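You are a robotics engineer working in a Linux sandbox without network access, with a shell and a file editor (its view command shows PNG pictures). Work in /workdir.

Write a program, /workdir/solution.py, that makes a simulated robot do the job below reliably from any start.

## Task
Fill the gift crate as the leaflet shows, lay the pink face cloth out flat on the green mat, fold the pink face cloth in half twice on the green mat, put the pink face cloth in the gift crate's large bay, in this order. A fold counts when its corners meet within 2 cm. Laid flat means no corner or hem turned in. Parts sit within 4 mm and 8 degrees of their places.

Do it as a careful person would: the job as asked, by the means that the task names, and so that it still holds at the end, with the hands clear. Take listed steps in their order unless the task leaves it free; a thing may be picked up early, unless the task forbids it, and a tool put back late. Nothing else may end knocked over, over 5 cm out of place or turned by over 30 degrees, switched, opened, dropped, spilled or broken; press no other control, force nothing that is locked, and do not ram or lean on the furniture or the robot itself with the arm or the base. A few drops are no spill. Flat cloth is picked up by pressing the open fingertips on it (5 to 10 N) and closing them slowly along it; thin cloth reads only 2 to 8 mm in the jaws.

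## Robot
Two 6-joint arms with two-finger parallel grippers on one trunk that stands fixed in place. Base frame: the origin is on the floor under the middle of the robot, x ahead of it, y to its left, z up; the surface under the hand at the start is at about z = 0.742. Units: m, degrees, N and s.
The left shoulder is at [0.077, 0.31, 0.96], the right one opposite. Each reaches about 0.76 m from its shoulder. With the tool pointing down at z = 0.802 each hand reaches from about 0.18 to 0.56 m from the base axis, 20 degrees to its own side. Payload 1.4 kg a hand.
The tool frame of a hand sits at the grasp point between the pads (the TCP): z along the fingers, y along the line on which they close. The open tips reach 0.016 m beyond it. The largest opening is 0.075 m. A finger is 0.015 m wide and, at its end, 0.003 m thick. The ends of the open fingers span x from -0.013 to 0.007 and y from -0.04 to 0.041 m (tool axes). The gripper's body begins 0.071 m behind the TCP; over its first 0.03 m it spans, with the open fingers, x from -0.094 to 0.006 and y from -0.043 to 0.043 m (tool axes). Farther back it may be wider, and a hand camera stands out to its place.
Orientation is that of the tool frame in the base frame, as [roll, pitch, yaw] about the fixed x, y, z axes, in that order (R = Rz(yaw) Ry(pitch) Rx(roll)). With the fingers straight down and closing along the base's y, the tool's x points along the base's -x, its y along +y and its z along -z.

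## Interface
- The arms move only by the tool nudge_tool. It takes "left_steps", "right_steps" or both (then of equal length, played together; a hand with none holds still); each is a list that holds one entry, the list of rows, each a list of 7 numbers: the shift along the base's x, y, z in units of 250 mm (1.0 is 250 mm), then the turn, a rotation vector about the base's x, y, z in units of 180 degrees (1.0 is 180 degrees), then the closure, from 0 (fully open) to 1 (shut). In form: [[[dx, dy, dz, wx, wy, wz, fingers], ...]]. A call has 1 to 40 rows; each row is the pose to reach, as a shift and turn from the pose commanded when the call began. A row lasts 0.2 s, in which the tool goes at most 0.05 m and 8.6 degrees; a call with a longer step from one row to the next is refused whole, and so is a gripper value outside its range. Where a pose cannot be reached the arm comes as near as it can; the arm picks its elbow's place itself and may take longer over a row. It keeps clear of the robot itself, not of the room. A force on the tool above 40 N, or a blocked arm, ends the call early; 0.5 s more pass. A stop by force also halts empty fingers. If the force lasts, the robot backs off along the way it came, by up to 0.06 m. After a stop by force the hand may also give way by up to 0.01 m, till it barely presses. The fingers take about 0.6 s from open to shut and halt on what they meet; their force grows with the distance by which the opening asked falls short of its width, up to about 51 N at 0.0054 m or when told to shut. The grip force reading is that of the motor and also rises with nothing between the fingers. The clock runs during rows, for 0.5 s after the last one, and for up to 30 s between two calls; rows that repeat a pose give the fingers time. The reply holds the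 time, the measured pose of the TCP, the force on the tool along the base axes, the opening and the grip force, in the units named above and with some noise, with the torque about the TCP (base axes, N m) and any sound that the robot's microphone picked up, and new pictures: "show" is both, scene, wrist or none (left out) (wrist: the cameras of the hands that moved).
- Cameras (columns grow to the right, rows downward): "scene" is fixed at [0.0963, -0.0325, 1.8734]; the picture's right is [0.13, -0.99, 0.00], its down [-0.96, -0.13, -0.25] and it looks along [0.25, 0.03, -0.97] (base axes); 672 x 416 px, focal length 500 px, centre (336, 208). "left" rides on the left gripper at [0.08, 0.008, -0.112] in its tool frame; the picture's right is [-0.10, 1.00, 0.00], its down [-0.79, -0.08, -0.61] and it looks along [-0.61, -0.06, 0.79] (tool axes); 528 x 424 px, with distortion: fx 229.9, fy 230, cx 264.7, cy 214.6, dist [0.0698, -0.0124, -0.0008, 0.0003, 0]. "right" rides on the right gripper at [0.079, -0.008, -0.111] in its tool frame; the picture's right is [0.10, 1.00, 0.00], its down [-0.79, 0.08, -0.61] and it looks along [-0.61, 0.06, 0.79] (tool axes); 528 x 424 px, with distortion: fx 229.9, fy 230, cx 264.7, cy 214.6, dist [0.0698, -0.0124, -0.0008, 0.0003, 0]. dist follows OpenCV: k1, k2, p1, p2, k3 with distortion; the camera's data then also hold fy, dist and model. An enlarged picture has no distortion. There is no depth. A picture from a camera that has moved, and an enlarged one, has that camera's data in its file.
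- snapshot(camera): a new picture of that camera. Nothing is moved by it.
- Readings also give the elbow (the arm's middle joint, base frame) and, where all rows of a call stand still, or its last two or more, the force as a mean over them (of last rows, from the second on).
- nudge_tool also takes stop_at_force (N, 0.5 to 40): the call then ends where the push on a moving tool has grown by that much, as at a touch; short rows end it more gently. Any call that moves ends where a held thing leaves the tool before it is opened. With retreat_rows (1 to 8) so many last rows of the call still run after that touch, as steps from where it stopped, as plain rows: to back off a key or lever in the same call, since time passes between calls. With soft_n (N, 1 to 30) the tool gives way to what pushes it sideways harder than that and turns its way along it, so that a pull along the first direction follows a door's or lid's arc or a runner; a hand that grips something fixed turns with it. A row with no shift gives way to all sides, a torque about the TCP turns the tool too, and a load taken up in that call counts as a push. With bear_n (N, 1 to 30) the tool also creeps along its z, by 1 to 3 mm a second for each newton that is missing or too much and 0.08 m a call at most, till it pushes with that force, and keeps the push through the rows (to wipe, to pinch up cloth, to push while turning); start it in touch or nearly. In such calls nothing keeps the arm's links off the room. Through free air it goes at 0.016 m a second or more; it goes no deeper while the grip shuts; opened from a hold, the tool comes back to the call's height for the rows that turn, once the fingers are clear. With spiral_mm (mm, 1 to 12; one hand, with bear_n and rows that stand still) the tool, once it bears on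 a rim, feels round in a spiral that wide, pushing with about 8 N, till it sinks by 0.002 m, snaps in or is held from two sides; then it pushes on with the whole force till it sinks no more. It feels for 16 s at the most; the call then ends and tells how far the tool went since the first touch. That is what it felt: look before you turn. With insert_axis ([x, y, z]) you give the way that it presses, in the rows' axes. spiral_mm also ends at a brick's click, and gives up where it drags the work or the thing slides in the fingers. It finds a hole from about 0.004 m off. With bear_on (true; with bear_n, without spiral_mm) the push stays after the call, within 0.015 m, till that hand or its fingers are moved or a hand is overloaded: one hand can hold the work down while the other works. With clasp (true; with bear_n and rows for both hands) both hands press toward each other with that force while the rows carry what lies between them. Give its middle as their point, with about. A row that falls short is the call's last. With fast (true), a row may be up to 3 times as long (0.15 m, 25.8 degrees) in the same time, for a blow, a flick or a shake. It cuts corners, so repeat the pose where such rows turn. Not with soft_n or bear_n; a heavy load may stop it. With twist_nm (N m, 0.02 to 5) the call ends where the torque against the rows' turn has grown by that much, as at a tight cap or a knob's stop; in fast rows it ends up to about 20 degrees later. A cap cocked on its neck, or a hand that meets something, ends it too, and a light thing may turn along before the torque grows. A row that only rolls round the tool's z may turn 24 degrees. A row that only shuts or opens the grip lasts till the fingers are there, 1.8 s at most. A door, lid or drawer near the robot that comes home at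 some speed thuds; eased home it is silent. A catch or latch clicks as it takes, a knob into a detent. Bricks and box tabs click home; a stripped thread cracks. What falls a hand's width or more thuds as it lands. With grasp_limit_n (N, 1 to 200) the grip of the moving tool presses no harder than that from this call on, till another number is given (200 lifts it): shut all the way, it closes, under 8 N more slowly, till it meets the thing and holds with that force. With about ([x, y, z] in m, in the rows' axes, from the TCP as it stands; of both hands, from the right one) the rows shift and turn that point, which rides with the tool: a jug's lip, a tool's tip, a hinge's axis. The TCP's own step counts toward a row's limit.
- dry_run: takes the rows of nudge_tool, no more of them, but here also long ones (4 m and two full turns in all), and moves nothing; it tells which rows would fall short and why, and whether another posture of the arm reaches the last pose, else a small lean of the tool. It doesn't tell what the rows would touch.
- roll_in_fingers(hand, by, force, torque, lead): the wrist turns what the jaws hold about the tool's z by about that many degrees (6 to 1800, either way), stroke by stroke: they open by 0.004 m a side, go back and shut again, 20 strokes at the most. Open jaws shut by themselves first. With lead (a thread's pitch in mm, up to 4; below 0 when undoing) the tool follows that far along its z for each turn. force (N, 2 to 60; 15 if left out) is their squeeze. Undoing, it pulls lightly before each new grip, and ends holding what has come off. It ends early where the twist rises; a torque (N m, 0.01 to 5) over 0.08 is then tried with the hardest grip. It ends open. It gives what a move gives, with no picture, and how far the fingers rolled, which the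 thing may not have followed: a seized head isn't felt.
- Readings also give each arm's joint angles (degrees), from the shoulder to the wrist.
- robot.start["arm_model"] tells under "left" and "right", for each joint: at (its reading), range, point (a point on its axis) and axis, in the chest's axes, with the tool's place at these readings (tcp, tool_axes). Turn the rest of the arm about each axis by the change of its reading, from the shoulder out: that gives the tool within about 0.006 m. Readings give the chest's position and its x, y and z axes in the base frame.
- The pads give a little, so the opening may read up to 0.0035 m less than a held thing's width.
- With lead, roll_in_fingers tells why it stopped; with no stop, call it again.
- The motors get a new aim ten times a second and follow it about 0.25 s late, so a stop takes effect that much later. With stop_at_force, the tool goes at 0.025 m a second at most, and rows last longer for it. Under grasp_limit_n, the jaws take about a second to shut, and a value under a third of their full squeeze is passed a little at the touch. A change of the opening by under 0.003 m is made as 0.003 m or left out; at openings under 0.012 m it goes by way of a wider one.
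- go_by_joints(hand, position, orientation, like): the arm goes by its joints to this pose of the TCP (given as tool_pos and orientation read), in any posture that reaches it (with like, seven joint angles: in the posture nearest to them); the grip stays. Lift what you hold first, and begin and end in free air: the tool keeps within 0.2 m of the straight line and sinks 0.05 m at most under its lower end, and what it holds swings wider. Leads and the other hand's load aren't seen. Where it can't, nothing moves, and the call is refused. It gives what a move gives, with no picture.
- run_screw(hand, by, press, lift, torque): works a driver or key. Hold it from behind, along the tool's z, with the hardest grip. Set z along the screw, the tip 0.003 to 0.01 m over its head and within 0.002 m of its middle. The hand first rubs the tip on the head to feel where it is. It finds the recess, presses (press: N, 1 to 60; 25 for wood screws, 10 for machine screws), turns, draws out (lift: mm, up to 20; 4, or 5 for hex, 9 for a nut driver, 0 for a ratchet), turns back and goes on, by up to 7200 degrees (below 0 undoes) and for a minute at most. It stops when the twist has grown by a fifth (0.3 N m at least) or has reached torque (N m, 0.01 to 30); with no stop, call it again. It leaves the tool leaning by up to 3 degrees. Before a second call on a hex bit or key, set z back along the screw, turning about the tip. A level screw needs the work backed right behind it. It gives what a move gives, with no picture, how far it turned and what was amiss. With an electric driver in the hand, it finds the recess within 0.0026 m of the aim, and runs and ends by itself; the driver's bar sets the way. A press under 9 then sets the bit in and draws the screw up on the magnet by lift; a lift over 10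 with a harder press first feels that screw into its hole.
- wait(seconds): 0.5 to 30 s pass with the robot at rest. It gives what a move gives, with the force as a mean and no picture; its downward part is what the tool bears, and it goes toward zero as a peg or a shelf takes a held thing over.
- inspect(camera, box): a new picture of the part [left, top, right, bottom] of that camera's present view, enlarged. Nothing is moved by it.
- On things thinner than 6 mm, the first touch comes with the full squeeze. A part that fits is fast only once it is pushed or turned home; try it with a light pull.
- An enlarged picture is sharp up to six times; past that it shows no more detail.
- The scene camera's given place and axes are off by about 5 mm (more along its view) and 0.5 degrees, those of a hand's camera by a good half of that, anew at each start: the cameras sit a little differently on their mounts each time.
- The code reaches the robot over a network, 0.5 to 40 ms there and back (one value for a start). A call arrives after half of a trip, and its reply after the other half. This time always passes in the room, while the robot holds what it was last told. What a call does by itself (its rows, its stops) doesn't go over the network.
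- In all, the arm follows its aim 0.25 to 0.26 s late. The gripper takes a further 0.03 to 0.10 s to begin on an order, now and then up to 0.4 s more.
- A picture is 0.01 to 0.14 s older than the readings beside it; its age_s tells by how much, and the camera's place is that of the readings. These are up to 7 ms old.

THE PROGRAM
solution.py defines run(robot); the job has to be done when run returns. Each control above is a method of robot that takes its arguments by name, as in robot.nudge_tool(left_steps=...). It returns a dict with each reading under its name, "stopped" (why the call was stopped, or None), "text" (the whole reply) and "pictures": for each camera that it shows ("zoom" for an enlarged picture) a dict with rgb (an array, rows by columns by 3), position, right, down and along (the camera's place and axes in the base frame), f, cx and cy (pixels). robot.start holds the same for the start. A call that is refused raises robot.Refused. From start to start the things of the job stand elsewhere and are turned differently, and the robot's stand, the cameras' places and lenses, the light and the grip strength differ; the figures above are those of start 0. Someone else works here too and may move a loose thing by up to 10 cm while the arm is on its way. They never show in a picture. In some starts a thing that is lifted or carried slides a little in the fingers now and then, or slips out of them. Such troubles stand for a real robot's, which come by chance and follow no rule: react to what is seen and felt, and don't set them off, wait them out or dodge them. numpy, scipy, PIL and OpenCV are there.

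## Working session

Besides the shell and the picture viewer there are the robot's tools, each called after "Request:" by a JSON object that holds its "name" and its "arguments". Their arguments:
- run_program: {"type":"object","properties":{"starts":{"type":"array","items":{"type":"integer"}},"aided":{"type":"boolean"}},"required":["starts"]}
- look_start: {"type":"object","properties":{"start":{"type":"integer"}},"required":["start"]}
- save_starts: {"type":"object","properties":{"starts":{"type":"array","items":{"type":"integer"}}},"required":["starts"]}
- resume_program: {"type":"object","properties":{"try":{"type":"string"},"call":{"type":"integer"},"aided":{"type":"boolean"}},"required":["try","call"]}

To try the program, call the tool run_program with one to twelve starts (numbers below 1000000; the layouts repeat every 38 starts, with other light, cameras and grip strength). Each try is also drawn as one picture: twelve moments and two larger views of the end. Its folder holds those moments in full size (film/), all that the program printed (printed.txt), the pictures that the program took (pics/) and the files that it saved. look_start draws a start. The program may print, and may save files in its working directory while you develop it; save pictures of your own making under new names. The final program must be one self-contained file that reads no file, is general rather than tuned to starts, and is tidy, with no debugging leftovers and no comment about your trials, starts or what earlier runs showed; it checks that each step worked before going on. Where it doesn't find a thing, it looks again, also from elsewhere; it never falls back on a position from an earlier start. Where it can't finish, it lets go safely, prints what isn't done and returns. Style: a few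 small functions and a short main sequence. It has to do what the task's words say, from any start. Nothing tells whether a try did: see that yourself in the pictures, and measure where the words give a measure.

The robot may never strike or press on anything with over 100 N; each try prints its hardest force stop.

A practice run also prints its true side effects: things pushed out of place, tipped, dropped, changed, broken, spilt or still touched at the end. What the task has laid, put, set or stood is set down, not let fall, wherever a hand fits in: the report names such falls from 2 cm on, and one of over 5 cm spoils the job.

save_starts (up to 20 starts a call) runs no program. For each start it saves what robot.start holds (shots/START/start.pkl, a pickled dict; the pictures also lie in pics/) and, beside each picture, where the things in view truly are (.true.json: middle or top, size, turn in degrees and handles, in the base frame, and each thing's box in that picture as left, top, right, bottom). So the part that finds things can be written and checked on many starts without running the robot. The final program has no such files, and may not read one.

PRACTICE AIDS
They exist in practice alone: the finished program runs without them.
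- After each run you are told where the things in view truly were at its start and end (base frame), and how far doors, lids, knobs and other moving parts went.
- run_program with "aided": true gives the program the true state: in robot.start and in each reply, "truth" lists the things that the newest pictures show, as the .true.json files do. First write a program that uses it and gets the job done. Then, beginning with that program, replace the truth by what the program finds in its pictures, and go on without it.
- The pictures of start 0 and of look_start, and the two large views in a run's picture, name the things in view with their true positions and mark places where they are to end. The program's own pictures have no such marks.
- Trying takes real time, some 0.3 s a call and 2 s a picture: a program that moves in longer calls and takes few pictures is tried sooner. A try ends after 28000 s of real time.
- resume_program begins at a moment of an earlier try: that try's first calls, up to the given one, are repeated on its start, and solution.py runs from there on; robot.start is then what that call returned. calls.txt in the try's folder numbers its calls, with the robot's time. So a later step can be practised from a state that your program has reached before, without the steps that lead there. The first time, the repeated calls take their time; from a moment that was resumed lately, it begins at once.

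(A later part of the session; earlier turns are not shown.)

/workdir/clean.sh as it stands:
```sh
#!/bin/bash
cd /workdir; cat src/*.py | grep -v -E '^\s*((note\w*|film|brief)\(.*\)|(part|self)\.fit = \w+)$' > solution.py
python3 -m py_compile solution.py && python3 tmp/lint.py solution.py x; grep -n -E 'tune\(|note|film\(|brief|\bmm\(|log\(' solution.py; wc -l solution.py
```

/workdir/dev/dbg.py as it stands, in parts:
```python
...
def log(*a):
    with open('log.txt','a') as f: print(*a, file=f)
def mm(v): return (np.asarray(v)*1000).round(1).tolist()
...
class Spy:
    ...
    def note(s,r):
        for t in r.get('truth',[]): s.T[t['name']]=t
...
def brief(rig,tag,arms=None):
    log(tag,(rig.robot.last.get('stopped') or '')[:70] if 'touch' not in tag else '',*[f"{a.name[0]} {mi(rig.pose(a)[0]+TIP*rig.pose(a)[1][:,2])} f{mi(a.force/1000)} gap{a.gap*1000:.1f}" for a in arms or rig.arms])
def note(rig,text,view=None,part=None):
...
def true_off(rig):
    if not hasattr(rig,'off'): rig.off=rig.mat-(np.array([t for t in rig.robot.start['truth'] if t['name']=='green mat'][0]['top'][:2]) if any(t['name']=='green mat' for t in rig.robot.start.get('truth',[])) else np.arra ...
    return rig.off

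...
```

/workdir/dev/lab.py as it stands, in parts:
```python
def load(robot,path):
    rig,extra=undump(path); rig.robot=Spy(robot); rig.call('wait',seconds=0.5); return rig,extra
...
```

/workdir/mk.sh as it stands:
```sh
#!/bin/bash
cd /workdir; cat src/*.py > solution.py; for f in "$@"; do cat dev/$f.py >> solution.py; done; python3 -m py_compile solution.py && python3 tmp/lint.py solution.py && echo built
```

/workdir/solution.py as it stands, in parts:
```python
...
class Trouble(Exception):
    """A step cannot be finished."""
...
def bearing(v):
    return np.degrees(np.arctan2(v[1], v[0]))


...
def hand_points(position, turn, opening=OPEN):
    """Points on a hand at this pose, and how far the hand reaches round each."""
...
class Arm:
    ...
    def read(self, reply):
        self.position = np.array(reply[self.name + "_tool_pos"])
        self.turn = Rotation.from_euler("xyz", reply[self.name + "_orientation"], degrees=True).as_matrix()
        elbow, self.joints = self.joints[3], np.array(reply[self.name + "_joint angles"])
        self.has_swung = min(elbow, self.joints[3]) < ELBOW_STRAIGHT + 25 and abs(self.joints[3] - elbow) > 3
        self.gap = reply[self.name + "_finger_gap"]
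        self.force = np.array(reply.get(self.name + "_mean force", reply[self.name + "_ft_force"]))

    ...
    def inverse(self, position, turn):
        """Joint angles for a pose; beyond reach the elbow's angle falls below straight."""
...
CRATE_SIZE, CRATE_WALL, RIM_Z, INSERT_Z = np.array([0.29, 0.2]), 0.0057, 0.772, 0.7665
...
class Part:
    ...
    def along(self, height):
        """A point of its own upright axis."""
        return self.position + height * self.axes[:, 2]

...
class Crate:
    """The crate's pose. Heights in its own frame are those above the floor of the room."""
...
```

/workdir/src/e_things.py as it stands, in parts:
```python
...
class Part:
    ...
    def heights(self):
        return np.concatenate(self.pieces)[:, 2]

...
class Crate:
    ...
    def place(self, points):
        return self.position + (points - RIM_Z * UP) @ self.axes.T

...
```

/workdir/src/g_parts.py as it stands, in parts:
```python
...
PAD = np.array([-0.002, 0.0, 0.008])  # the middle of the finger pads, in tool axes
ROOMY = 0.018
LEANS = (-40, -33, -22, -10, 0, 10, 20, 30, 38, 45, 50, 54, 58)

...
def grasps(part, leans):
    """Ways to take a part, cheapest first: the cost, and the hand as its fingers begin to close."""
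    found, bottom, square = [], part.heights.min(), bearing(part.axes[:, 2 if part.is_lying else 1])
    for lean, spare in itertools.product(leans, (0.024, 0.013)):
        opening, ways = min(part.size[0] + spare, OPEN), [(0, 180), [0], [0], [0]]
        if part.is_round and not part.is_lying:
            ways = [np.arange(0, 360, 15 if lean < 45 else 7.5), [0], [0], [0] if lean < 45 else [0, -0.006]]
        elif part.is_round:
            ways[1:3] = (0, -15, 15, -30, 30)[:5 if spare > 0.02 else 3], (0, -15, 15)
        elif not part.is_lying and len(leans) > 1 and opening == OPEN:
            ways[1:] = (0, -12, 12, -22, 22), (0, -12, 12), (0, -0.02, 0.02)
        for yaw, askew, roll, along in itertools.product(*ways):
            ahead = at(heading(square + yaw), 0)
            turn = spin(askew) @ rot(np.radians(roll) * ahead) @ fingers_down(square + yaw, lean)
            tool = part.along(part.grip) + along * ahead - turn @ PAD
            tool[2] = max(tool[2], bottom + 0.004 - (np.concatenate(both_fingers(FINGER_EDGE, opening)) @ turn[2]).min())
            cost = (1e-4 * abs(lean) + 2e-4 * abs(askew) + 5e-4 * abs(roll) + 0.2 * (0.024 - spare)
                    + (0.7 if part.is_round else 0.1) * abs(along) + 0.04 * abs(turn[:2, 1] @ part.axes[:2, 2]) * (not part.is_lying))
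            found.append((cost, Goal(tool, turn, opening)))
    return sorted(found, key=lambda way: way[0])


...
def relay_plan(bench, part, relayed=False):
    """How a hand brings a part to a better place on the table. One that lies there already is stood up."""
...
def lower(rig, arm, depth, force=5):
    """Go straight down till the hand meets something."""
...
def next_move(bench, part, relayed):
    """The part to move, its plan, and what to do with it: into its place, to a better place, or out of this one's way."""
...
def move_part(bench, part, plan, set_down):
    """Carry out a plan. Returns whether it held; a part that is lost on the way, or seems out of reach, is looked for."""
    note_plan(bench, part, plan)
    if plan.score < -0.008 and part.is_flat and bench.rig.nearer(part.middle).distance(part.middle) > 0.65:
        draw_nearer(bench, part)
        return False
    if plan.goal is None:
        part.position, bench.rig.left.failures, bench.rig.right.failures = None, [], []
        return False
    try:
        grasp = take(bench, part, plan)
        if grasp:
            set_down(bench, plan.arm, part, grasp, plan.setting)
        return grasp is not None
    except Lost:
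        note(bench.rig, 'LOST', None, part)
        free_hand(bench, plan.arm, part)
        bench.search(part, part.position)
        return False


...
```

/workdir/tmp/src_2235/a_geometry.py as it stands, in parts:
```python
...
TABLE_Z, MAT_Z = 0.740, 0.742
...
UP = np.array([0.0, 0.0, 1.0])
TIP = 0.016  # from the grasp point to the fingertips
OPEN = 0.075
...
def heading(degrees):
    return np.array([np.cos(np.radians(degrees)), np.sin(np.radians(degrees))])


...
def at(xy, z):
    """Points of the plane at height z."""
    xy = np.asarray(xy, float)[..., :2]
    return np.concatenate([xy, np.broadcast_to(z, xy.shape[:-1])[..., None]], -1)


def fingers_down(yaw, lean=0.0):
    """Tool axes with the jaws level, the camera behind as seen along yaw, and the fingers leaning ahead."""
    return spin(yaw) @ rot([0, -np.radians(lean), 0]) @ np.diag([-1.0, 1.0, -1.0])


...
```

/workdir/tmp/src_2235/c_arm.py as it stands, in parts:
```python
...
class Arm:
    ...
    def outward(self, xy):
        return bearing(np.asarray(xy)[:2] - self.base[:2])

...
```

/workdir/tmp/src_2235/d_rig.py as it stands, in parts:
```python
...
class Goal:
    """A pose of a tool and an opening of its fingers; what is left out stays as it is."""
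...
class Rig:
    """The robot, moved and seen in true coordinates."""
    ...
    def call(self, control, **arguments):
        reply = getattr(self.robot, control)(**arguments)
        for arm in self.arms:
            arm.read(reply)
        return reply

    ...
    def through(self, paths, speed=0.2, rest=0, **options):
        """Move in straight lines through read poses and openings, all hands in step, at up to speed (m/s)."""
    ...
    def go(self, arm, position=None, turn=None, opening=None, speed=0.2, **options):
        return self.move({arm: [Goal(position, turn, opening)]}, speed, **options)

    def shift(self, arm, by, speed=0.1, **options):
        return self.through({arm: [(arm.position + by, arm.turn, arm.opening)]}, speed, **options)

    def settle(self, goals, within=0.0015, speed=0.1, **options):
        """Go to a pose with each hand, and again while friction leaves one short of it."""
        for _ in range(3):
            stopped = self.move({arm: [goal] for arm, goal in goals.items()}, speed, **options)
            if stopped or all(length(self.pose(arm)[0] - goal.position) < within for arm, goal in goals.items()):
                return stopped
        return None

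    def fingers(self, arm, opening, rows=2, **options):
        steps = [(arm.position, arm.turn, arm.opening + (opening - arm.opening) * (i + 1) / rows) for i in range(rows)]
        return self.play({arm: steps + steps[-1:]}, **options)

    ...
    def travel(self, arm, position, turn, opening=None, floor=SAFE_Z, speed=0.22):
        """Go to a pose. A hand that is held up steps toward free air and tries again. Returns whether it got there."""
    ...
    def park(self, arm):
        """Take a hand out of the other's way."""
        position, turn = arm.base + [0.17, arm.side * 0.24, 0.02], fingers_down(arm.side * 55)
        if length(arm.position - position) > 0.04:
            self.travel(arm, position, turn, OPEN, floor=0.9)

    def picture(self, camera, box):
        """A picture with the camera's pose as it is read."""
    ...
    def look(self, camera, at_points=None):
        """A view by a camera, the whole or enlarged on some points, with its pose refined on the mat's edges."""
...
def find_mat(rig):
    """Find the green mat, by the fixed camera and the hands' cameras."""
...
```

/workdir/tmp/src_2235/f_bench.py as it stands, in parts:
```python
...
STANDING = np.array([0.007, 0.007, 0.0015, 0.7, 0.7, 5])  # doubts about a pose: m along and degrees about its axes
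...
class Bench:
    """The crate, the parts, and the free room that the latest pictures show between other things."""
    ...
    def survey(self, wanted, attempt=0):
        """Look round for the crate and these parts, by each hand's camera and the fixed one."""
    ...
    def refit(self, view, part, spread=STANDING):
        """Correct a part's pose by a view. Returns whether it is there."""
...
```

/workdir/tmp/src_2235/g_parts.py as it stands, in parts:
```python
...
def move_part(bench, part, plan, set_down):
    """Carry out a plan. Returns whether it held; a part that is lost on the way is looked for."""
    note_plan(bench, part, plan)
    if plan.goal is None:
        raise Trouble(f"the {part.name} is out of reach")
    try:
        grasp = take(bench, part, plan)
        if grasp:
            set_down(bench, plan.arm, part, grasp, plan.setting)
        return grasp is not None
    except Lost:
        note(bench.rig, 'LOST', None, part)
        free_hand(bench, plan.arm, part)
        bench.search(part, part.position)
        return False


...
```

View /workdir/runs/061_start46/film.png

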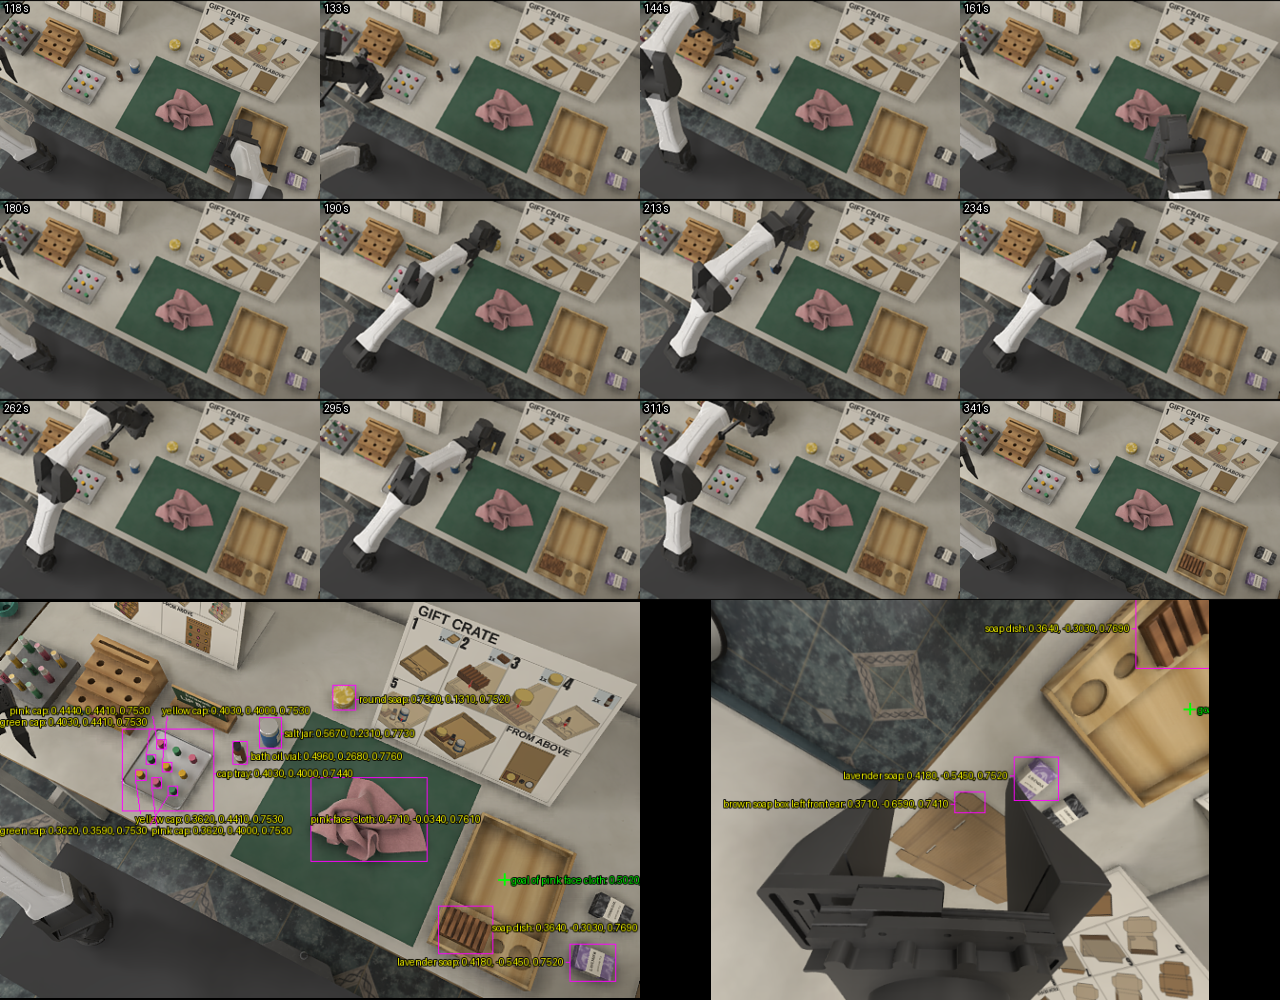

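```bash
cd /workdir && cat > dev/z2.py <<'E'
@guarded
def run(robot):
    spy=Spy(robot); spy.start=pickle.load(open('/workdir/shots/46/start.pkl','rb'))
    rig=Rig(spy); rig.call('wait',seconds=.5); rig.fingers(rig.right,OPEN); bench=Bench(rig); rig.park(rig.right); find_mat(rig); rig.look('scene')
    arm=rig.left; part=bench.parts[1]
    def tr():
        rig.picture('scene',rig.frames['scene']); return np.array(spy.T['round soap']['centre'])
    part.position=at(tr()+np.r_[true_off(rig),0],TABLE_Z)
    yaw=arm.outward(part.position); turn=fingers_down(yaw,56); out=at(heading(yaw),0)
    top=at(part.middle,part.heights.max())
    rig.travel(arm,top-TIP*turn[:,2]+0.06*UP-0.02*out,turn,OPEN); rig.look('left')
    # force against elbow in free air
    t2=fingers_down(yaw,50); base=top-TIP*t2[:,2]+0.07*UP
    for d in (-0.02,-0.005,0.0,0.004,0.008,0.011,0.014,0.004,-0.02):
        r=rig.go(arm,base+d*out,t2,speed=0.05); rig.call('wait',seconds=1.5); log('free',d,arm.joints[3],arm.force,(r or '')[:40])
    for gap,n,speed in ((0,12,0.03),(0.025,7,0.03),(0,7,0.1),(0.012,4,0.015),(0.032,12,0.03)):
        c=tr(); part.position=at(c+np.r_[true_off(rig),0],TABLE_Z); top=at(part.middle,part.heights.max())
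        rig.go(arm,top-TIP*turn[:,2]+0.045*UP-0.02*out,turn,OPEN); ok=bench.refit(rig.look('left'),part)
        top=at(part.middle,part.heights.max())
        rig.settle({arm:Goal(top-TIP*turn[:,2]+0.012*UP+0.002*out,turn,gap)},0.003); brief(rig,f'over {ok} {mm(part.middle)} {arm.joints[3]}',[arm])
        lower(rig,arm,0.02); brief(rig,'down',[arm])
        rig.shift(arm,-0.02*out,speed,bear_n=n,insert_axis=[0,0,-1]); brief(rig,'drawn',[arm])
        rig.shift(arm,0.045*UP); rig.look('left'); log('VARIANT',gap,n,speed,'moved',mm(tr()-c))
E
./mk.sh dbg z2
```

```text
built
```

Request:
{"name": "resume_program", "arguments": {"try": "058_start46", "call": 80, "aided": true}}

```text
start 46: the program ran to its end; ended at 216 s after 93 calls; force stops 7, the hardest at 40 N; side effects: none; picture: runs/062_start46/film.png
truly, at the start (base frame, m): soap dish middle [0.407, 0.204, 0.753], turned 116.0 degrees; round soap middle [0.756, 0.125, 0.752], turned -179.0 degrees; bath oil vial middle [0.496, 0.268, 0.776], turned -126.0 degrees; salt jar middle [0.567, 0.231, 0.773], turned 65.0 degrees; pink face cloth middle [0.471, -0.034, 0.761], its own corners [[0.468, 0.029, 0.748], [0.404, -0.033, 0.745], [0.483, -0.179, 0.745], [0.564, 0.024, 0.749]], 38% lying open; green mat top [0.483, -0.025, 0.742], turned 90.0 degrees; gift crate's large bay top [0.502, -0.35, 0.745], turned 90.0 degrees; yellow cap middle [0.362, 0.441, 0.753], turned -90.0 degrees; pink cap middle [0.362, 0.4, 0.753], turned -90.0 degrees; green cap middle [0.362, 0.359, 0.753], turned -90.0 degrees; green cap middle [0.403, 0.441, 0.753], turned -90.0 degrees; yellow cap middle [0.403, 0.4, 0.753], turned -90.0 degrees; yellow cap middle [0.403, 0.359, 0.753], turned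 -90.0 degrees; cap tray middle [0.403, 0.4, 0.744], turned -90.0 degrees; pink cap middle [0.444, 0.441, 0.753], turned -90.0 degrees; green cap middle [0.444, 0.4, 0.753], turned -90.0 degrees
truly, at the end (base frame, m): soap dish middle [0.364, -0.303, 0.769], turned -90.0 degrees; round soap middle [0.754, 0.222, 0.752], turned -176.0 degrees; bath oil vial middle [0.496, 0.268, 0.776], turned -126.0 degrees; salt jar middle [0.567, 0.231, 0.773], turned 65.0 degrees; pink face cloth middle [0.471, -0.034, 0.761], its own corners [[0.468, 0.029, 0.748], [0.404, -0.033, 0.745], [0.483, -0.179, 0.745], [0.564, 0.024, 0.749]], 38% lying open; green mat top [0.483, -0.025, 0.742], turned 90.0 degrees; gift crate's large bay top [0.502, -0.35, 0.745], turned 90.0 degrees; display sign middle [0.558, 0.4, 0.78], turned -90.0 degrees; sign rest middle [0.558, 0.4, 0.749], turned -90.0 degrees; lavender soap middle [0.418, -0.545, 0.752], turned -86.0 degrees; brown soap box left front ear middle [0.371, -0.659, 0.741], turned to 0.0 degrees (shut 90.0, open 0.0); pink cap middle [0.444, 0.359, 0.753], turned -90.0 degrees; green cap middle [0.444, 0.4, 0.753], turned -90.0 degrees; brown soap box inner wall middle [0.327, -0.77, 0.741], turned to 0.0 degrees (shut 90.0, open 0.0); yellow cap middle [0.403, 0.359, 0.753], turned -90.0 degrees; brown soap box wall top middle [0.35, -0.77, 0.741], turned to 0.0 degrees (shut 90.0, open 0.0)
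truly, parts that move: brown soap box left front ear turns from 90 (shut) to 0 (open) degrees: 0 at the start, 0 to 0 on the way, 0 at the end; brown soap box left side turns from 90 (shut) to 0 (open) degrees: 0 at the start, 0 to 0 on the way, 0 at the end; brown soap box inner wall turns from 90 (shut) to 0 (open) degrees: 0 at the start, 0 to 0 on the way, 0 at the end; brown soap box wall top turns from 90 (shut) to 0 (open) degrees: 0 at the start, 0 to 0 on the way, 0 at the end
```

```bash
cd /workdir && d=$(ls -d runs/06* | tail -1) && echo $d && grep -v "stops so far: [0-9]*, the hardest at [0-9]* N$" $d/log.txt | cut -c1-220
```

```text
runs/062_start46
free -0.02 28.7 [-12.54   2.93  -0.5 ] 
  TEXT 16 nudge_tool stops so far: 1, the hardest at 40 N | stopped in row 2 (left hand): the force on the tool passed its limit at 40 N (the readings are from after the stop); the commanded pose is now the measured one
free -0.005 29.4 [ 6.45 -1.72 -0.76] stopped in row 2 (left hand): the force 
  TEXT 18 nudge_tool stops so far: 2, the hardest at 40 N | stopped in row 3 (left hand): the force on the tool passed its limit at 40 N (the readings are from after the stop); the commanded pose is now the measured one
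free 0.0 28.9 [ 6.56 -1.58 -0.95] stopped in row 3 (left hand): the force 
  TEXT 20 nudge_tool stops so far: 3, the hardest at 40 N | stopped in row 4 (left hand): the force on the tool passed its limit at 40 N (the readings are from after the stop); the commanded pose is now the measured one
free 0.004 29.4 [ 7.07 -1.95 -1.02] stopped in row 4 (left hand): the force 
  TEXT 22 nudge_tool stops so far: 4, the hardest at 40 N | stopped in row 4 (left hand): the force on the tool passed its limit at 40 N (the readings are from after the stop); the commanded pose is now the measured one
free 0.008 28.9 [ 6.42 -1.7  -1.02] stopped in row 4 (left hand): the force 
  TEXT 24 nudge_tool stops so far: 5, the hardest at 40 N | stopped in row 3 (left hand): the force on the tool passed its limit at 40 N (the readings are from after the stop); the commanded pose is now the measured one
free 0.011 29.3 [ 7.01 -1.63 -1.33] stopped in row 3 (left hand): the force 
  TEXT 26 nudge_tool stops so far: 6, the hardest at 40 N | stopped in row 4 (left hand): the force on the tool passed its limit at 40 N (the readings are from after the stop); the commanded pose is now the measured one
free 0.014 30.0 [ 6.94 -1.87 -1.22] stopped in row 4 (left hand): the force 
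  TEXT 28 nudge_tool stops so far: 7, the hardest at 40 N | stopped in row 3 (left hand): the force on the tool passed its limit at 40 N (the readings are from after the stop); the commanded pose is now the measured one
free 0.004 33.6 [ 4.65 -1.16 -1.05] stopped in row 3 (left hand): the force 
free -0.02 28.3 [-5.8   1.32 -2.68] 
over False [756.0, 217.0, 752.0] 42.3  l [759,216,778] f[-8,0,2] gap0.0
down stopped in row 2 (left hand): the force on the tool changed by as much l [766,215,779] f[9,-1,0] gap0.0
drawn  l [758,219,778] f[6,-1,5] gap0.0
VARIANT 0 12 0.03 moved [0.0, 0.0, 0.0]
over False [756.0, 217.0, 752.0] 42.8  l [758,217,778] f[-8,0,2] gap25.0
down stopped in row 2 (left hand): the force on the tool changed by as much l [765,217,779] f[9,0,0] gap25.0
drawn  l [753,222,778] f[6,-1,3] gap25.1
VARIANT 0.025 7 0.03 moved [0.0, 0.0, 0.0]
over False [756.0, 217.0, 752.0] 42.2  l [758,216,777] f[-3,0,2] gap0.0
down stopped in row 2 (left hand): the force on the tool changed by as much l [772,215,780] f[8,-1,2] gap0.0
drawn  l [742,221,762] f[5,-1,-2] gap0.0
VARIANT 0 7 0.1 moved [0.0, 0.0, 0.0]
over False [756.0, 217.0, 752.0] 41.9  l [760,216,778] f[-7,2,3] gap11.8
down stopped in row 2 (left hand): the force on the tool changed by as much l [766,215,779] f[8,0,1] gap11.8
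drawn  l [758,219,778] f[6,-1,5] gap11.8
VARIANT 0.012 4 0.015 moved [0.0, 0.0, 0.0]
over True [752.2, 213.2, 762.5] 45.6  l [752,213,783] f[4,1,1] gap31.9
down  l [758,212,777] f[-1,0,5] gap31.9
drawn  l [752,216,776] f[5,0,6] gap32.0
VARIANT 0.032 12 0.03 moved [0.0, 0.0, 0.0]
```

```bash
cd /workdir && cat > dev/z2.py <<'E'
@guarded
def run(robot):
    spy=Spy(robot); spy.start=pickle.load(open('/workdir/shots/46/start.pkl','rb'))
    rig=Rig(spy); rig.call('wait',seconds=.5); rig.fingers(rig.right,OPEN); bench=Bench(rig); rig.park(rig.right); find_mat(rig); rig.look('scene')
    arm=rig.left; part=bench.parts[1]
    def tr():
        rig.picture('scene',rig.frames['scene']); return np.array(spy.T['round soap']['centre'])
    part.position=at(tr()+np.r_[true_off(rig),0],TABLE_Z)
    yaw=arm.outward(part.position); turn=fingers_down(yaw,56); out=at(heading(yaw),0)
    top=at(part.middle,part.heights.max())
    rig.travel(arm,top-TIP*turn[:,2]+0.06*UP-0.03*out,turn,OPEN); rig.look('left')
    for gap,n,speed in ((0,12,0.03),(0.025,7,0.03),(0,3,0.03),(0,7,0.1),(0.012,20,0.03)):
        c=tr(); part.position=at(c+np.r_[true_off(rig),0],TABLE_Z); top=at(part.middle,part.heights.max())
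        yaw=arm.outward(part.position); turn=fingers_down(yaw,56); out=at(heading(yaw),0)
        rig.go(arm,top-TIP*turn[:,2]+0.045*UP-0.02*out,turn,OPEN); v=rig.look('left'); ok=bench.refit(v,part,STANDING*[1,1,4,1,1,1]); note(rig,'hover',v,part)
        top=at(part.middle,part.heights.max())
        rig.settle({arm:Goal(top-TIP*turn[:,2]+0.012*UP-0.002*out,turn,gap)},0.003); brief(rig,f'over {ok} {mm(part.middle)} {arm.joints[3]}',[arm])
        rig.through({arm:[(arm.position,arm.turn,gap)]},rest=10,bear_n=n,insert_axis=[0,0,-1]); brief(rig,'down',[arm])
        cv2.imwrite(f'p{spy.n}.jpg',rig.picture('left',rig.frames['left']).rgb[:,:,::-1].astype(np.uint8)); c1=np.array(spy.T['round soap']['centre'])
        rig.shift(arm,-0.03*out,speed,bear_n=n,insert_axis=[0,0,-1]); brief(rig,'drawn',[arm])
        cv2.imwrite(f'p{spy.n}.jpg',rig.picture('left',rig.frames['left']).rgb[:,:,::-1].astype(np.uint8)); c2=np.array(spy.T['round soap']['centre'])
        rig.shift(arm,0.045*UP); rig.look('left'); log('VARIANT',gap,n,speed,'moved',mm(c1-c),mm(c2-c),mm(tr()-c))
E
./mk.sh dbg z2
```

```text
built
```

Request:
{"name": "resume_program", "arguments": {"try": "058_start46", "call": 80, "aided": true}}

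```text
start 46: the program ran to its end; ended at 185 s after 79 calls; force stops 1, the hardest at 40 N; side effects: gift soap is still touched; picture: runs/063_start46/film.png
truly, at the start (base frame, m): soap dish middle [0.407, 0.204, 0.753], turned 116.0 degrees; round soap middle [0.756, 0.125, 0.752], turned -179.0 degrees; bath oil vial middle [0.496, 0.268, 0.776], turned -126.0 degrees; salt jar middle [0.567, 0.231, 0.773], turned 65.0 degrees; pink face cloth middle [0.471, -0.034, 0.761], its own corners [[0.468, 0.029, 0.748], [0.404, -0.033, 0.745], [0.483, -0.179, 0.745], [0.564, 0.024, 0.749]], 38% lying open; green mat top [0.483, -0.025, 0.742], turned 90.0 degrees; gift crate's large bay top [0.502, -0.35, 0.745], turned 90.0 degrees; yellow cap middle [0.362, 0.441, 0.753], turned -90.0 degrees; pink cap middle [0.362, 0.4, 0.753], turned -90.0 degrees; green cap middle [0.362, 0.359, 0.753], turned -90.0 degrees; green cap middle [0.403, 0.441, 0.753], turned -90.0 degrees; yellow cap middle [0.403, 0.4, 0.753], turned -90.0 degrees; yellow cap middle [0.403, 0.359, 0.753], turned -90.0 degrees; cap tray middle [0.403, 0.4, 0.744], turned -90.0 degrees; pink cap middle [0.444, 0.441, 0.753], turned -90.0 degrees; green cap middle [0.444, 0.4, 0.753], turned -90.0 degrees
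truly, at the end (base frame, m): soap dish middle [0.364, -0.303, 0.769], turned -90.0 degrees; round soap middle [0.751, 0.222, 0.752], turned -178.0 degrees; bath oil vial middle [0.496, 0.268, 0.776], turned -126.0 degrees; salt jar middle [0.571, 0.305, 0.773], turned 69.0 degrees; pink face cloth middle [0.471, -0.034, 0.761], its own corners [[0.468, 0.029, 0.748], [0.404, -0.033, 0.745], [0.483, -0.179, 0.745], [0.564, 0.024, 0.749]], 38% lying open; green mat top [0.483, -0.025, 0.742], turned 90.0 degrees; gift crate's large bay top [0.502, -0.35, 0.745], turned 90.0 degrees; display sign middle [0.558, 0.401, 0.78], turned -90.0 degrees; sign rest middle [0.558, 0.402, 0.749], turned -90.0 degrees; lavender soap middle [0.418, -0.545, 0.752], turned -86.0 degrees; brown soap box left front ear middle [0.371, -0.659, 0.741], turned to 0.0 degrees (shut 90.0, open 0.0); pink cap middle [0.444, 0.359, 0.753], turned -90.0 degrees; green cap middle [0.444, 0.4, 0.753], turned -90.0 degrees; brown soap box inner wall middle [0.327, -0.77, 0.741], turned to 0.0 degrees (shut 90.0, open 0.0); yellow cap middle [0.403, 0.359, 0.753], turned -90.0 degrees; pink cap middle [0.444, 0.441, 0.753], turned -90.0 degrees
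truly, parts that move: brown soap box left front ear turns from 90 (shut) to 0 (open) degrees: 0 at the start, 0 to 0 on the way, 0 at the end; brown soap box left side turns from 90 (shut) to 0 (open) degrees: 0 at the start, 0 to 0 on the way, 0 at the end; brown soap box inner wall turns from 90 (shut) to 0 (open) degrees: 0 at the start, 0 to 0 on the way, 0 at the end
```

```bash
cd /workdir && d=$(ls -d runs/06* | tail -1) && echo $d && grep -v "stops so far: [0-9]*, the hardest at [0-9]* N$" $d/log.txt | cut -c1-200; python3 -c "
import cv2,numpy as np,glob
f=sorted(glob.glob('$d/p[0-9]*.jpg'),key=lambda s:int(s.split('/p')[-1][:-4]))
im=[cv2.imread(x)[80:320,130:400] for x in f]
cv2.imwrite('tmp/a.png',np.vstack([np.hstack(im[0::2]),np.hstack(im[1::2])]))"
```

```text
runs/063_start46
 17   138 hover err [-6.4, -2.3, 10.8] tilt 0 fit 1.0/0.89
over True [749.6, 214.7, 762.8] 51.5  l [760,212,817] f[0,-2,22] gap0.0
down  l [764,210,823] f[1,-3,15] gap0.0
drawn  l [735,218,824] f[5,-1,14] gap0.0
VARIANT 0 12 0.03 moved [0.0, 0.0, 0.0] [0.0, 0.0, 0.0] [0.0, 0.0, 0.0]
 30   147 hover err [-6.7, -2.8, 10.9] tilt 0 fit 1.0/0.88
over True [749.3, 214.2, 762.9] 50.1  l [757,207,812] f[-1,-4,20] gap25.0
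down  l [753,209,810] f[-1,-2,10] gap25.0
  TEXT 34 nudge_tool stops so far: 1, the hardest at 40 N | stopped in row 5 (left hand): the force on the tool passed its limit at 40 N (the readings are from after the stop); the commanded pose is n
drawn stopped in row 5 (left hand): the force on the tool passed its limit a l [726,213,805] f[2,0,0] gap25.0
VARIANT 0.025 7 0.03 moved [0.0, 0.0, 0.0] [0.0, 0.0, 0.0] [0.0, 0.0, 0.0]
 43   157 hover err [-6.2, -2.8, 11.0] tilt 0 fit 1.0/0.88
over True [749.8, 214.2, 763.0] 51.2  l [749,214,789] f[-6,0,1] gap0.0
down  l [753,213,777] f[-4,1,3] gap0.0
drawn  l [729,217,779] f[4,-1,3] gap0.0
VARIANT 0 3 0.03 moved [0.0, 0.0, 0.0] [0.0, 0.0, 0.0] [0.0, 0.0, 0.0]
 57   168 hover err [-9.1, 3.1, 7.3] tilt 0 fit 1.0/0.91
over True [746.9, 220.1, 759.3] 55.9  l [744,221,782] f[-7,0,1] gap0.0
down  l [755,220,774] f[-5,1,4] gap0.0
drawn  l [730,223,775] f[4,0,6] gap0.0
VARIANT 0 7 0.1 moved [0.0, 0.0, 0.0] [0.0, 0.0, 0.0] [0.0, 0.0, 0.0]
 70   177 hover err [-10.2, 5.7, 6.2] tilt 0 fit 1.0/0.90
over True [745.8, 222.7, 758.2] 59.3  l [741,222,783] f[-7,0,1] gap11.7
down  l [769,219,768] f[-5,0,9] gap11.7
drawn  l [753,221,782] f[10,-2,17] gap11.7
VARIANT 0.012 20 0.03 moved [-2.0, 0.0, 1.0] [-3.0, 0.0, 0.0] [-3.0, 0.0, 0.0]
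```

View /workdir/tmp/a.png

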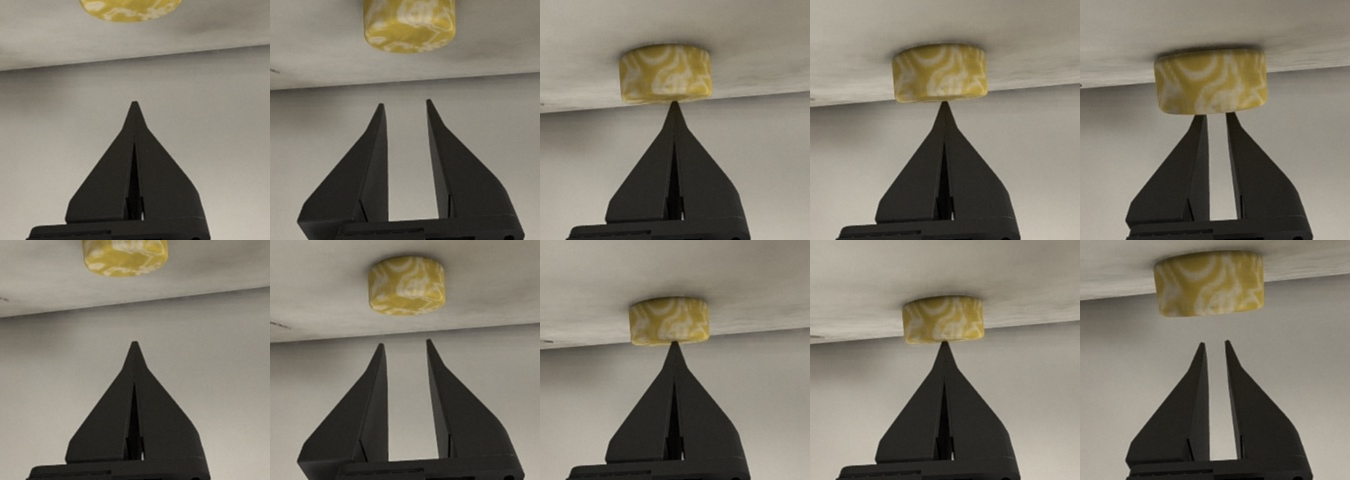

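```bash
cd /workdir && cp tmp/src_2235/*.py src/ && python3 - <<'E'
p='src/g_parts.py'; s=open(p).read()
s=s.replace('''    if plan.goal is None:
        raise Trouble(f"the {part.name} is out of reach")
    try:
''','''    if plan.goal is None:
        part.position, bench.rig.left.failures, bench.rig.right.failures = None, [], []
        return False
    try:
''')
s=s.replace('''"""Carry out a plan. Returns whether it held; a part that is lost on the way is looked for."""''','''"""Carry out a plan. Returns whether it held; a part that is lost on the way, or seems out of reach, is looked for."""''')
s=s.replace('''    found, bottom, square = [], part.heights.min(), bearing(part.axes[:, 2 if part.is_lying else 1])
''','''    found, bottom, square = [], part.heights.min(), bearing(part.axes[:, 2 if part.is_lying else 1])
    is_disc = part.is_round and part.size[2] < part.size[0]  # a far one is taken nearer its edge, and higher
''')
s=s.replace('''[0] if lean < 45 else [0, -0.006]]''','''[0, -0.006, -0.01][:1 if lean < 45 else 2 + is_disc]]''')
s=s.replace('''tool = part.along(part.grip) + along * ahead - turn @ PAD''','''tool = part.along(part.grip) + along * (ahead - 0.8 * is_disc * UP) - turn @ PAD''')
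s=s.replace('''38, 45, 50, 54, 58)''','''38, 45, 50, 54, 56, 58)''')
open(p,'w').write(s)
E
./mk.sh dbg; cat > tmp/off8.py <<'E'
import pickle,sys,time
src=open('/workdir/solution.py').read(); exec(src)
class R: start=pickle.load(open('/workdir/shots/46/start.pkl','rb'))
rig=Rig(R); rig.mat=np.array([.483,-.025]); bench=Bench(rig); bench.crate=Crate(at([.458,-.35],RIM_Z),np.eye(3))
bench.parts[2].position=np.array([.496,.268,.74]); bench.parts[3].position=np.array([.567,.231,.74])
p=bench.parts[1]
for x in (.72,.735,.745,.756,.765,.775):
    p.position=np.array([x,.125,.74]); t=time.time(); pl=relay_plan(bench,p); g=pl.goal
    if g is None: print(x,None); continue
    pts,r=hand_points(g.position,g.turn,g.opening); tip=g.position+TIP*g.turn[:,2]
    print(x,round(pl.score*1000,1),'lean',round(np.degrees(np.arcsin(-g.turn[2,0]))),'elbow',rig.left.inverse(g.position,g.turn)[3].round(1),rig.left.inverse(g.position+.05*UP,g.turn)[3].round(1),'clear',mm((pts[:,2]-r).min()-TABLE_Z),'tip',mm(tip-p.position),round(time.time()-t,1))
E
python3 tmp/off8.py; cat tmp/src_2235/*.py dev/dbg.py > /tmp/old.py; sed 's#/workdir/solution.py#/tmp/old.py#' tmp/off8.py > /tmp/o.py; python3 /tmp/o.py
```

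```text
built
0.72 -20.6 lean 50 elbow 41.6 40.6 clear 4.0 tip [4.7, -1.3, 8.3] 2.0
0.735 -21.0 lean 54 elbow 39.7 39.7 clear -3.1 tip [5.1, -1.4, 8.5] 1.6
0.745 -24.7 lean 54 elbow 27.1 27.3 clear -3.1 tip [5.1, -1.4, 8.5] 2.1
0.756 -28.2 lean 56 elbow 29.5 30.0 clear -6.3 tip [-0.5, 0.1, 12.7] 1.7
0.765 -35.1 lean 58 elbow 31.0 31.9 clear -10.2 tip [-4.1, 1.1, 16.1] 1.0
0.775 None
0.72 -20.6 lean 50 elbow 41.6 40.6 clear 4.0 tip [4.7, -1.3, 8.3] 1.3
0.735 -21.0 lean 54 elbow 39.7 39.7 clear -3.1 tip [5.1, -1.4, 8.5] 1.0
0.745 -24.7 lean 54 elbow 27.1 27.3 clear -3.1 tip [5.1, -1.4, 8.5] 1.0
0.756 -46.7 lean 58 elbow 28.2 30.4 clear -17.5 tip [5.5, -1.5, 8.7] 1.3
0.765 -53.0 lean 58 elbow 22.2 25.5 clear -17.5 tip [-0.3, 0.1, 8.7] 0.6
0.775 None
```

```bash
cd /workdir && python3 - <<'E'
p='src/g_parts.py'; s=open(p).read()
s=s.replace('''tool = part.along(part.grip) + along * (ahead - 0.8 * is_disc * UP) - turn @ PAD''','''tool = part.along(part.grip) + along * ahead + 0.008 * (is_disc and along < 0) * UP - turn @ PAD''')
open(p,'w').write(s)
E
./mk.sh dbg; python3 tmp/off8.py; cat > dev/z1.py <<'E'
@guarded
def run(robot):
    spy=Spy(robot); spy.start=pickle.load(open('/workdir/shots/46/start.pkl','rb'))
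    rig=Rig(spy); rig.call('wait',seconds=.5); rig.fingers(rig.right,OPEN); bench=Bench(rig); rig.park(rig.right); find_mat(rig); rig.look('scene')
    bench.survey(bench.parts[1:]); d=bench.parts[0]; d.position,d.axes=bench.crate.place(d.place),bench.crate.axes; bench.seated.append(d)
    part=bench.parts[1]
    for attempt in range(5):
        if part.position is None: bench.survey(bench.parts[1:],attempt%3); continue
        moved,plan,how=next_move(bench,part,False)
        if move_part(bench,moved,plan,how): break
    for a in rig.arms: rig.park(a)
E
./mk.sh dbg z1
```

```text
built
0.72 -20.6 lean 50 elbow 41.6 40.6 clear 4.0 tip [4.7, -1.3, 8.3] 2.1
0.735 -21.0 lean 54 elbow 39.7 39.7 clear -3.1 tip [5.1, -1.4, 8.5] 1.6
0.745 -24.7 lean 54 elbow 27.1 27.3 clear -3.1 tip [5.1, -1.4, 8.5] 2.1
0.756 -28.2 lean 56 elbow 29.8 29.7 clear -3.1 tip [-0.5, 0.1, 15.9] 1.7
0.765 -34.9 lean 58 elbow 23.6 25.0 clear -10.2 tip [-0.3, 0.1, 16.1] 1.1
0.775 None
built
```

Request:
{"name": "resume_program", "arguments": {"try": "058_start46", "call": 80, "aided": true}}

```text
start 46: the program ran to its end; ended at 212 s after 48 calls; force stops 1, the hardest at 40 N; side effects: none; picture: runs/064_start46/film.png
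truly, at the start (base frame, m): soap dish middle [0.407, 0.204, 0.753], turned 116.0 degrees; round soap middle [0.756, 0.125, 0.752], turned -179.0 degrees; bath oil vial middle [0.496, 0.268, 0.776], turned -126.0 degrees; salt jar middle [0.567, 0.231, 0.773], turned 65.0 degrees; pink face cloth middle [0.471, -0.034, 0.761], its own corners [[0.468, 0.029, 0.748], [0.404, -0.033, 0.745], [0.483, -0.179, 0.745], [0.564, 0.024, 0.749]], 38% lying open; green mat top [0.483, -0.025, 0.742], turned 90.0 degrees; gift crate's large bay top [0.502, -0.35, 0.745], turned 90.0 degrees; yellow cap middle [0.362, 0.441, 0.753], turned -90.0 degrees; pink cap middle [0.362, 0.4, 0.753], turned -90.0 degrees; green cap middle [0.362, 0.359, 0.753], turned -90.0 degrees; green cap middle [0.403, 0.441, 0.753], turned -90.0 degrees; yellow cap middle [0.403, 0.4, 0.753], turned -90.0 degrees; yellow cap middle [0.403, 0.359, 0.753], turned -90.0 degrees; cap tray middle [0.403, 0.4, 0.744], turned -90.0 degrees; pink cap middle [0.444, 0.441, 0.753], turned -90.0 degrees; green cap middle [0.444, 0.4, 0.753], turned -90.0 degrees
truly, at the end (base frame, m): soap dish middle [0.364, -0.303, 0.769], turned -90.0 degrees; round soap middle [0.343, -0.029, 0.754], turned 98.0 degrees; bath oil vial middle [0.496, 0.268, 0.776], turned -126.0 degrees; salt jar middle [0.567, 0.231, 0.773], turned 65.0 degrees; pink face cloth middle [0.471, -0.034, 0.761], its own corners [[0.468, 0.029, 0.748], [0.404, -0.033, 0.745], [0.483, -0.179, 0.745], [0.564, 0.024, 0.749]], 38% lying open; green mat top [0.483, -0.025, 0.742], turned 90.0 degrees; gift crate's large bay top [0.502, -0.35, 0.745], turned 90.0 degrees; yellow cap middle [0.362, 0.441, 0.753], turned -90.0 degrees; lavender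 soap middle [0.418, -0.545, 0.752], turned -86.0 degrees; pink cap middle [0.362, 0.4, 0.753], turned -90.0 degrees; green cap middle [0.403, 0.441, 0.753], turned -90.0 degrees; brown soap box left front ear middle [0.371, -0.659, 0.741], turned to 0.0 degrees (shut 90.0, open 0.0); yellow cap middle [0.403, 0.4, 0.753], turned -90.0 degrees; green cap middle [0.362, 0.359, 0.753], turned -90.0 degrees; pink cap middle [0.444, 0.441, 0.753], turned -90.0 degrees; cap tray middle [0.403, 0.4, 0.744], turned -90.0 degrees
truly, parts that move: brown soap box left front ear turns from 90 (shut) to 0 (open) degrees: 0 at the start, 0 to 0 on the way, 0 at the end; brown soap box inner wall turns from 90 (shut) to 0 (open) degrees: 0 at the start, 0 to 0 on the way, 0 at the end; brown soap box wall top turns from 90 (shut) to 0 (open) degrees: 0 at the start, 0 to 0 on the way, 0 at the end; brown soap box left side turns from 90 (shut) to 0 (open) degrees: 0 at the start, 0 to 0 on the way, 0 at the end; brown soap box front wall turns from 90 (shut) to 0 (open) degrees: -0 at the start, -0 to -0 on the way, -0 at the end
```

```bash
cd /workdir && d=$(ls -d runs/06* | tail -1) && echo $d && grep -v "stops so far: [0-9]*, the hardest at [0-9]* N$" $d/log.txt | cut -c1-200
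```

```text
runs/064_start46
 32   169 PLAN round soap 3.2 left yaw -7 lean 54 roll 0 gap 75 to [340,-30,742] yaw -90 tip 0
 36   187 hover [5.7, -4.0, 3.6] err [5.5, -3.8, 4.6] tilt 0 fit 1.0/0.84
  TEXT 38 nudge_tool stops so far: 1, the hardest at 40 N | stopped in row 1 (left hand): the force on the tool passed its limit at 40 N (the readings are from after the stop); the commanded pose is n
 40   193 down [-1.6, 1.4, 1.5] gap 0.0478
 43   201 held [-0.3, -0.3, 0.3] [-0.  -0.1 -0. ] err [-2.1, -0.3, -0.2] tilt 1 fit 0.9/0.92
 45   203 stood 0.2 fit 0.9/0.92
```

```bash
cd /workdir && ./clean.sh && cp solution.py tmp/sol_065.py && diff tmp/sol_054.py solution.py | cut -c1-190; python3 -c "
import random
random.seed(20261227)
done={9,27,35,18,8,17,1,26,32,4,13,22}
L=[l for l in range(38) if l not in done]; random.shuffle(L)
print([l+38*random.randrange(4,200) for l in L[:12]], L[:12]); print([l+38*random.randrange(4,200) for l in L[12:]], L[12:])"
```

```text
unused []
unused local finger_edge {'_outside'}
unused local fold_toward_robot {'_misses'}
unused local fold_to_the_right {'_misses'}
unused local put_in_bay {'_misses'}
166:    r, g, b = np.moveaxis(np.log(np.maximum(rgb, 0) + 4), -1, 0)
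2268 solution.py
918a919,922
>     def is_on_long_edge(self):
>         return not self.is_round and abs(self.axes[2, 0]) > 0.75
> 
>     @property
1091a1096
>     turns += [] if part.is_round else [spin(yaw) @ tipped(90) @ spin(90) for yaw in range(0, 360, 30)]
1285c1290
< LEANS = (-40, -33, -22, -10, 0, 10, 20, 30, 38, 45, 50, 54, 58)
---
> LEANS = (-40, -33, -22, -10, 0, 10, 20, 30, 38, 45, 50, 54, 56, 58)
1323a1329
>     is_disc = part.is_round and part.size[2] < part.size[0]  # a far one is taken nearer its edge, and higher
1327c1333
<             ways = [np.arange(0, 360, 15 if lean < 45 else 7.5), [0], [0], [0] if lean < 45 else [0, -0.006]]
---
>             ways = [np.arange(0, 360, 15 if lean < 45 else 7.5), [0], [0], [0, -0.006, -0.01][:1 if lean < 45 else 2 + is_disc]]
1335c1341
<             tool = part.along(part.grip) + along * ahead - turn @ PAD
---
>             tool = part.along(part.grip) + along * ahead + 0.008 * (is_disc and along < 0) * UP - turn @ PAD
1652a1659,1678
> def tip_over(bench, part):
>     """Tip over a part that stands on its long edge, too long for the jaws; where there is room, onto its foot."""
>     rig, top, ways = bench.rig, at(part.middle, part.heights.max() - 0.012), []
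>     for arm, side, facing, lean in itertools.product(rig.arms, (-1, 1), (-90, 90), LEANS):
>         way = side * unit(at(part.axes[:, 2], 0))
>         turn = fingers_down(bearing(way) + facing, lean)
>         stroke = [top - TIP * turn[:, 2] + reach * way for reach in (-0.035, 0.02)]
>         landing = bench.room(at(top + 0.045 * way + np.outer((-0.025, 0, 0.025), part.axes[:, 1]), MAT_Z + 0.004), part)
>         score = min(ease(bench, arm, part, tool, turn, 0) for tool in stroke) + np.clip(landing.min() - 0.015, -0.02, 0)
>         ways.append((score - 0.007 * side - 1e-4 * abs(lean), arm, stroke, turn))
>     _, arm, stroke, turn = max(ways, key=lambda way: way[0])
>     rig.park(rig.other(arm))
>     arm.failures.append((stroke[0], turn))
>     if rig.travel(arm, stroke[0] + 0.05 * UP, turn, 0):
>         for tool in stroke:
>             rig.go(arm, tool, stop_at_force=12)
>         rig.shift(arm, 0.06 * UP)
>     bench.search(part, part.position)
> 
> 
1670c1696
<     """Carry out a plan. Returns whether it held; a part that is lost on the way is looked for."""
---
>     """Carry out a plan. Returns whether it held; a part that is lost on the way, or seems out of reach, is looked for."""
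1672c1698,1699
<         raise Trouble(f"the {part.name} is out of reach")
---
>         part.position, bench.rig.left.failures, bench.rig.right.failures = None, [], []
>         return False
1690a1718,1719
>             elif part.is_on_long_edge:
>                 tip_over(bench, part)
[4178, 3389, 4546, 4598, 1817, 783, 4878, 5122, 1074, 4832, 3553, 5273] [36, 7, 24, 0, 31, 23, 14, 30, 10, 6, 19, 29]
[319, 7032, 2491, 2799, 5606, 4192, 5597, 1478, 2486, 3258, 3423, 2171, 7481, 6877] [15, 2, 21, 25, 20, 12, 11, 34, 16, 28, 3, 5, 33, 37]
```

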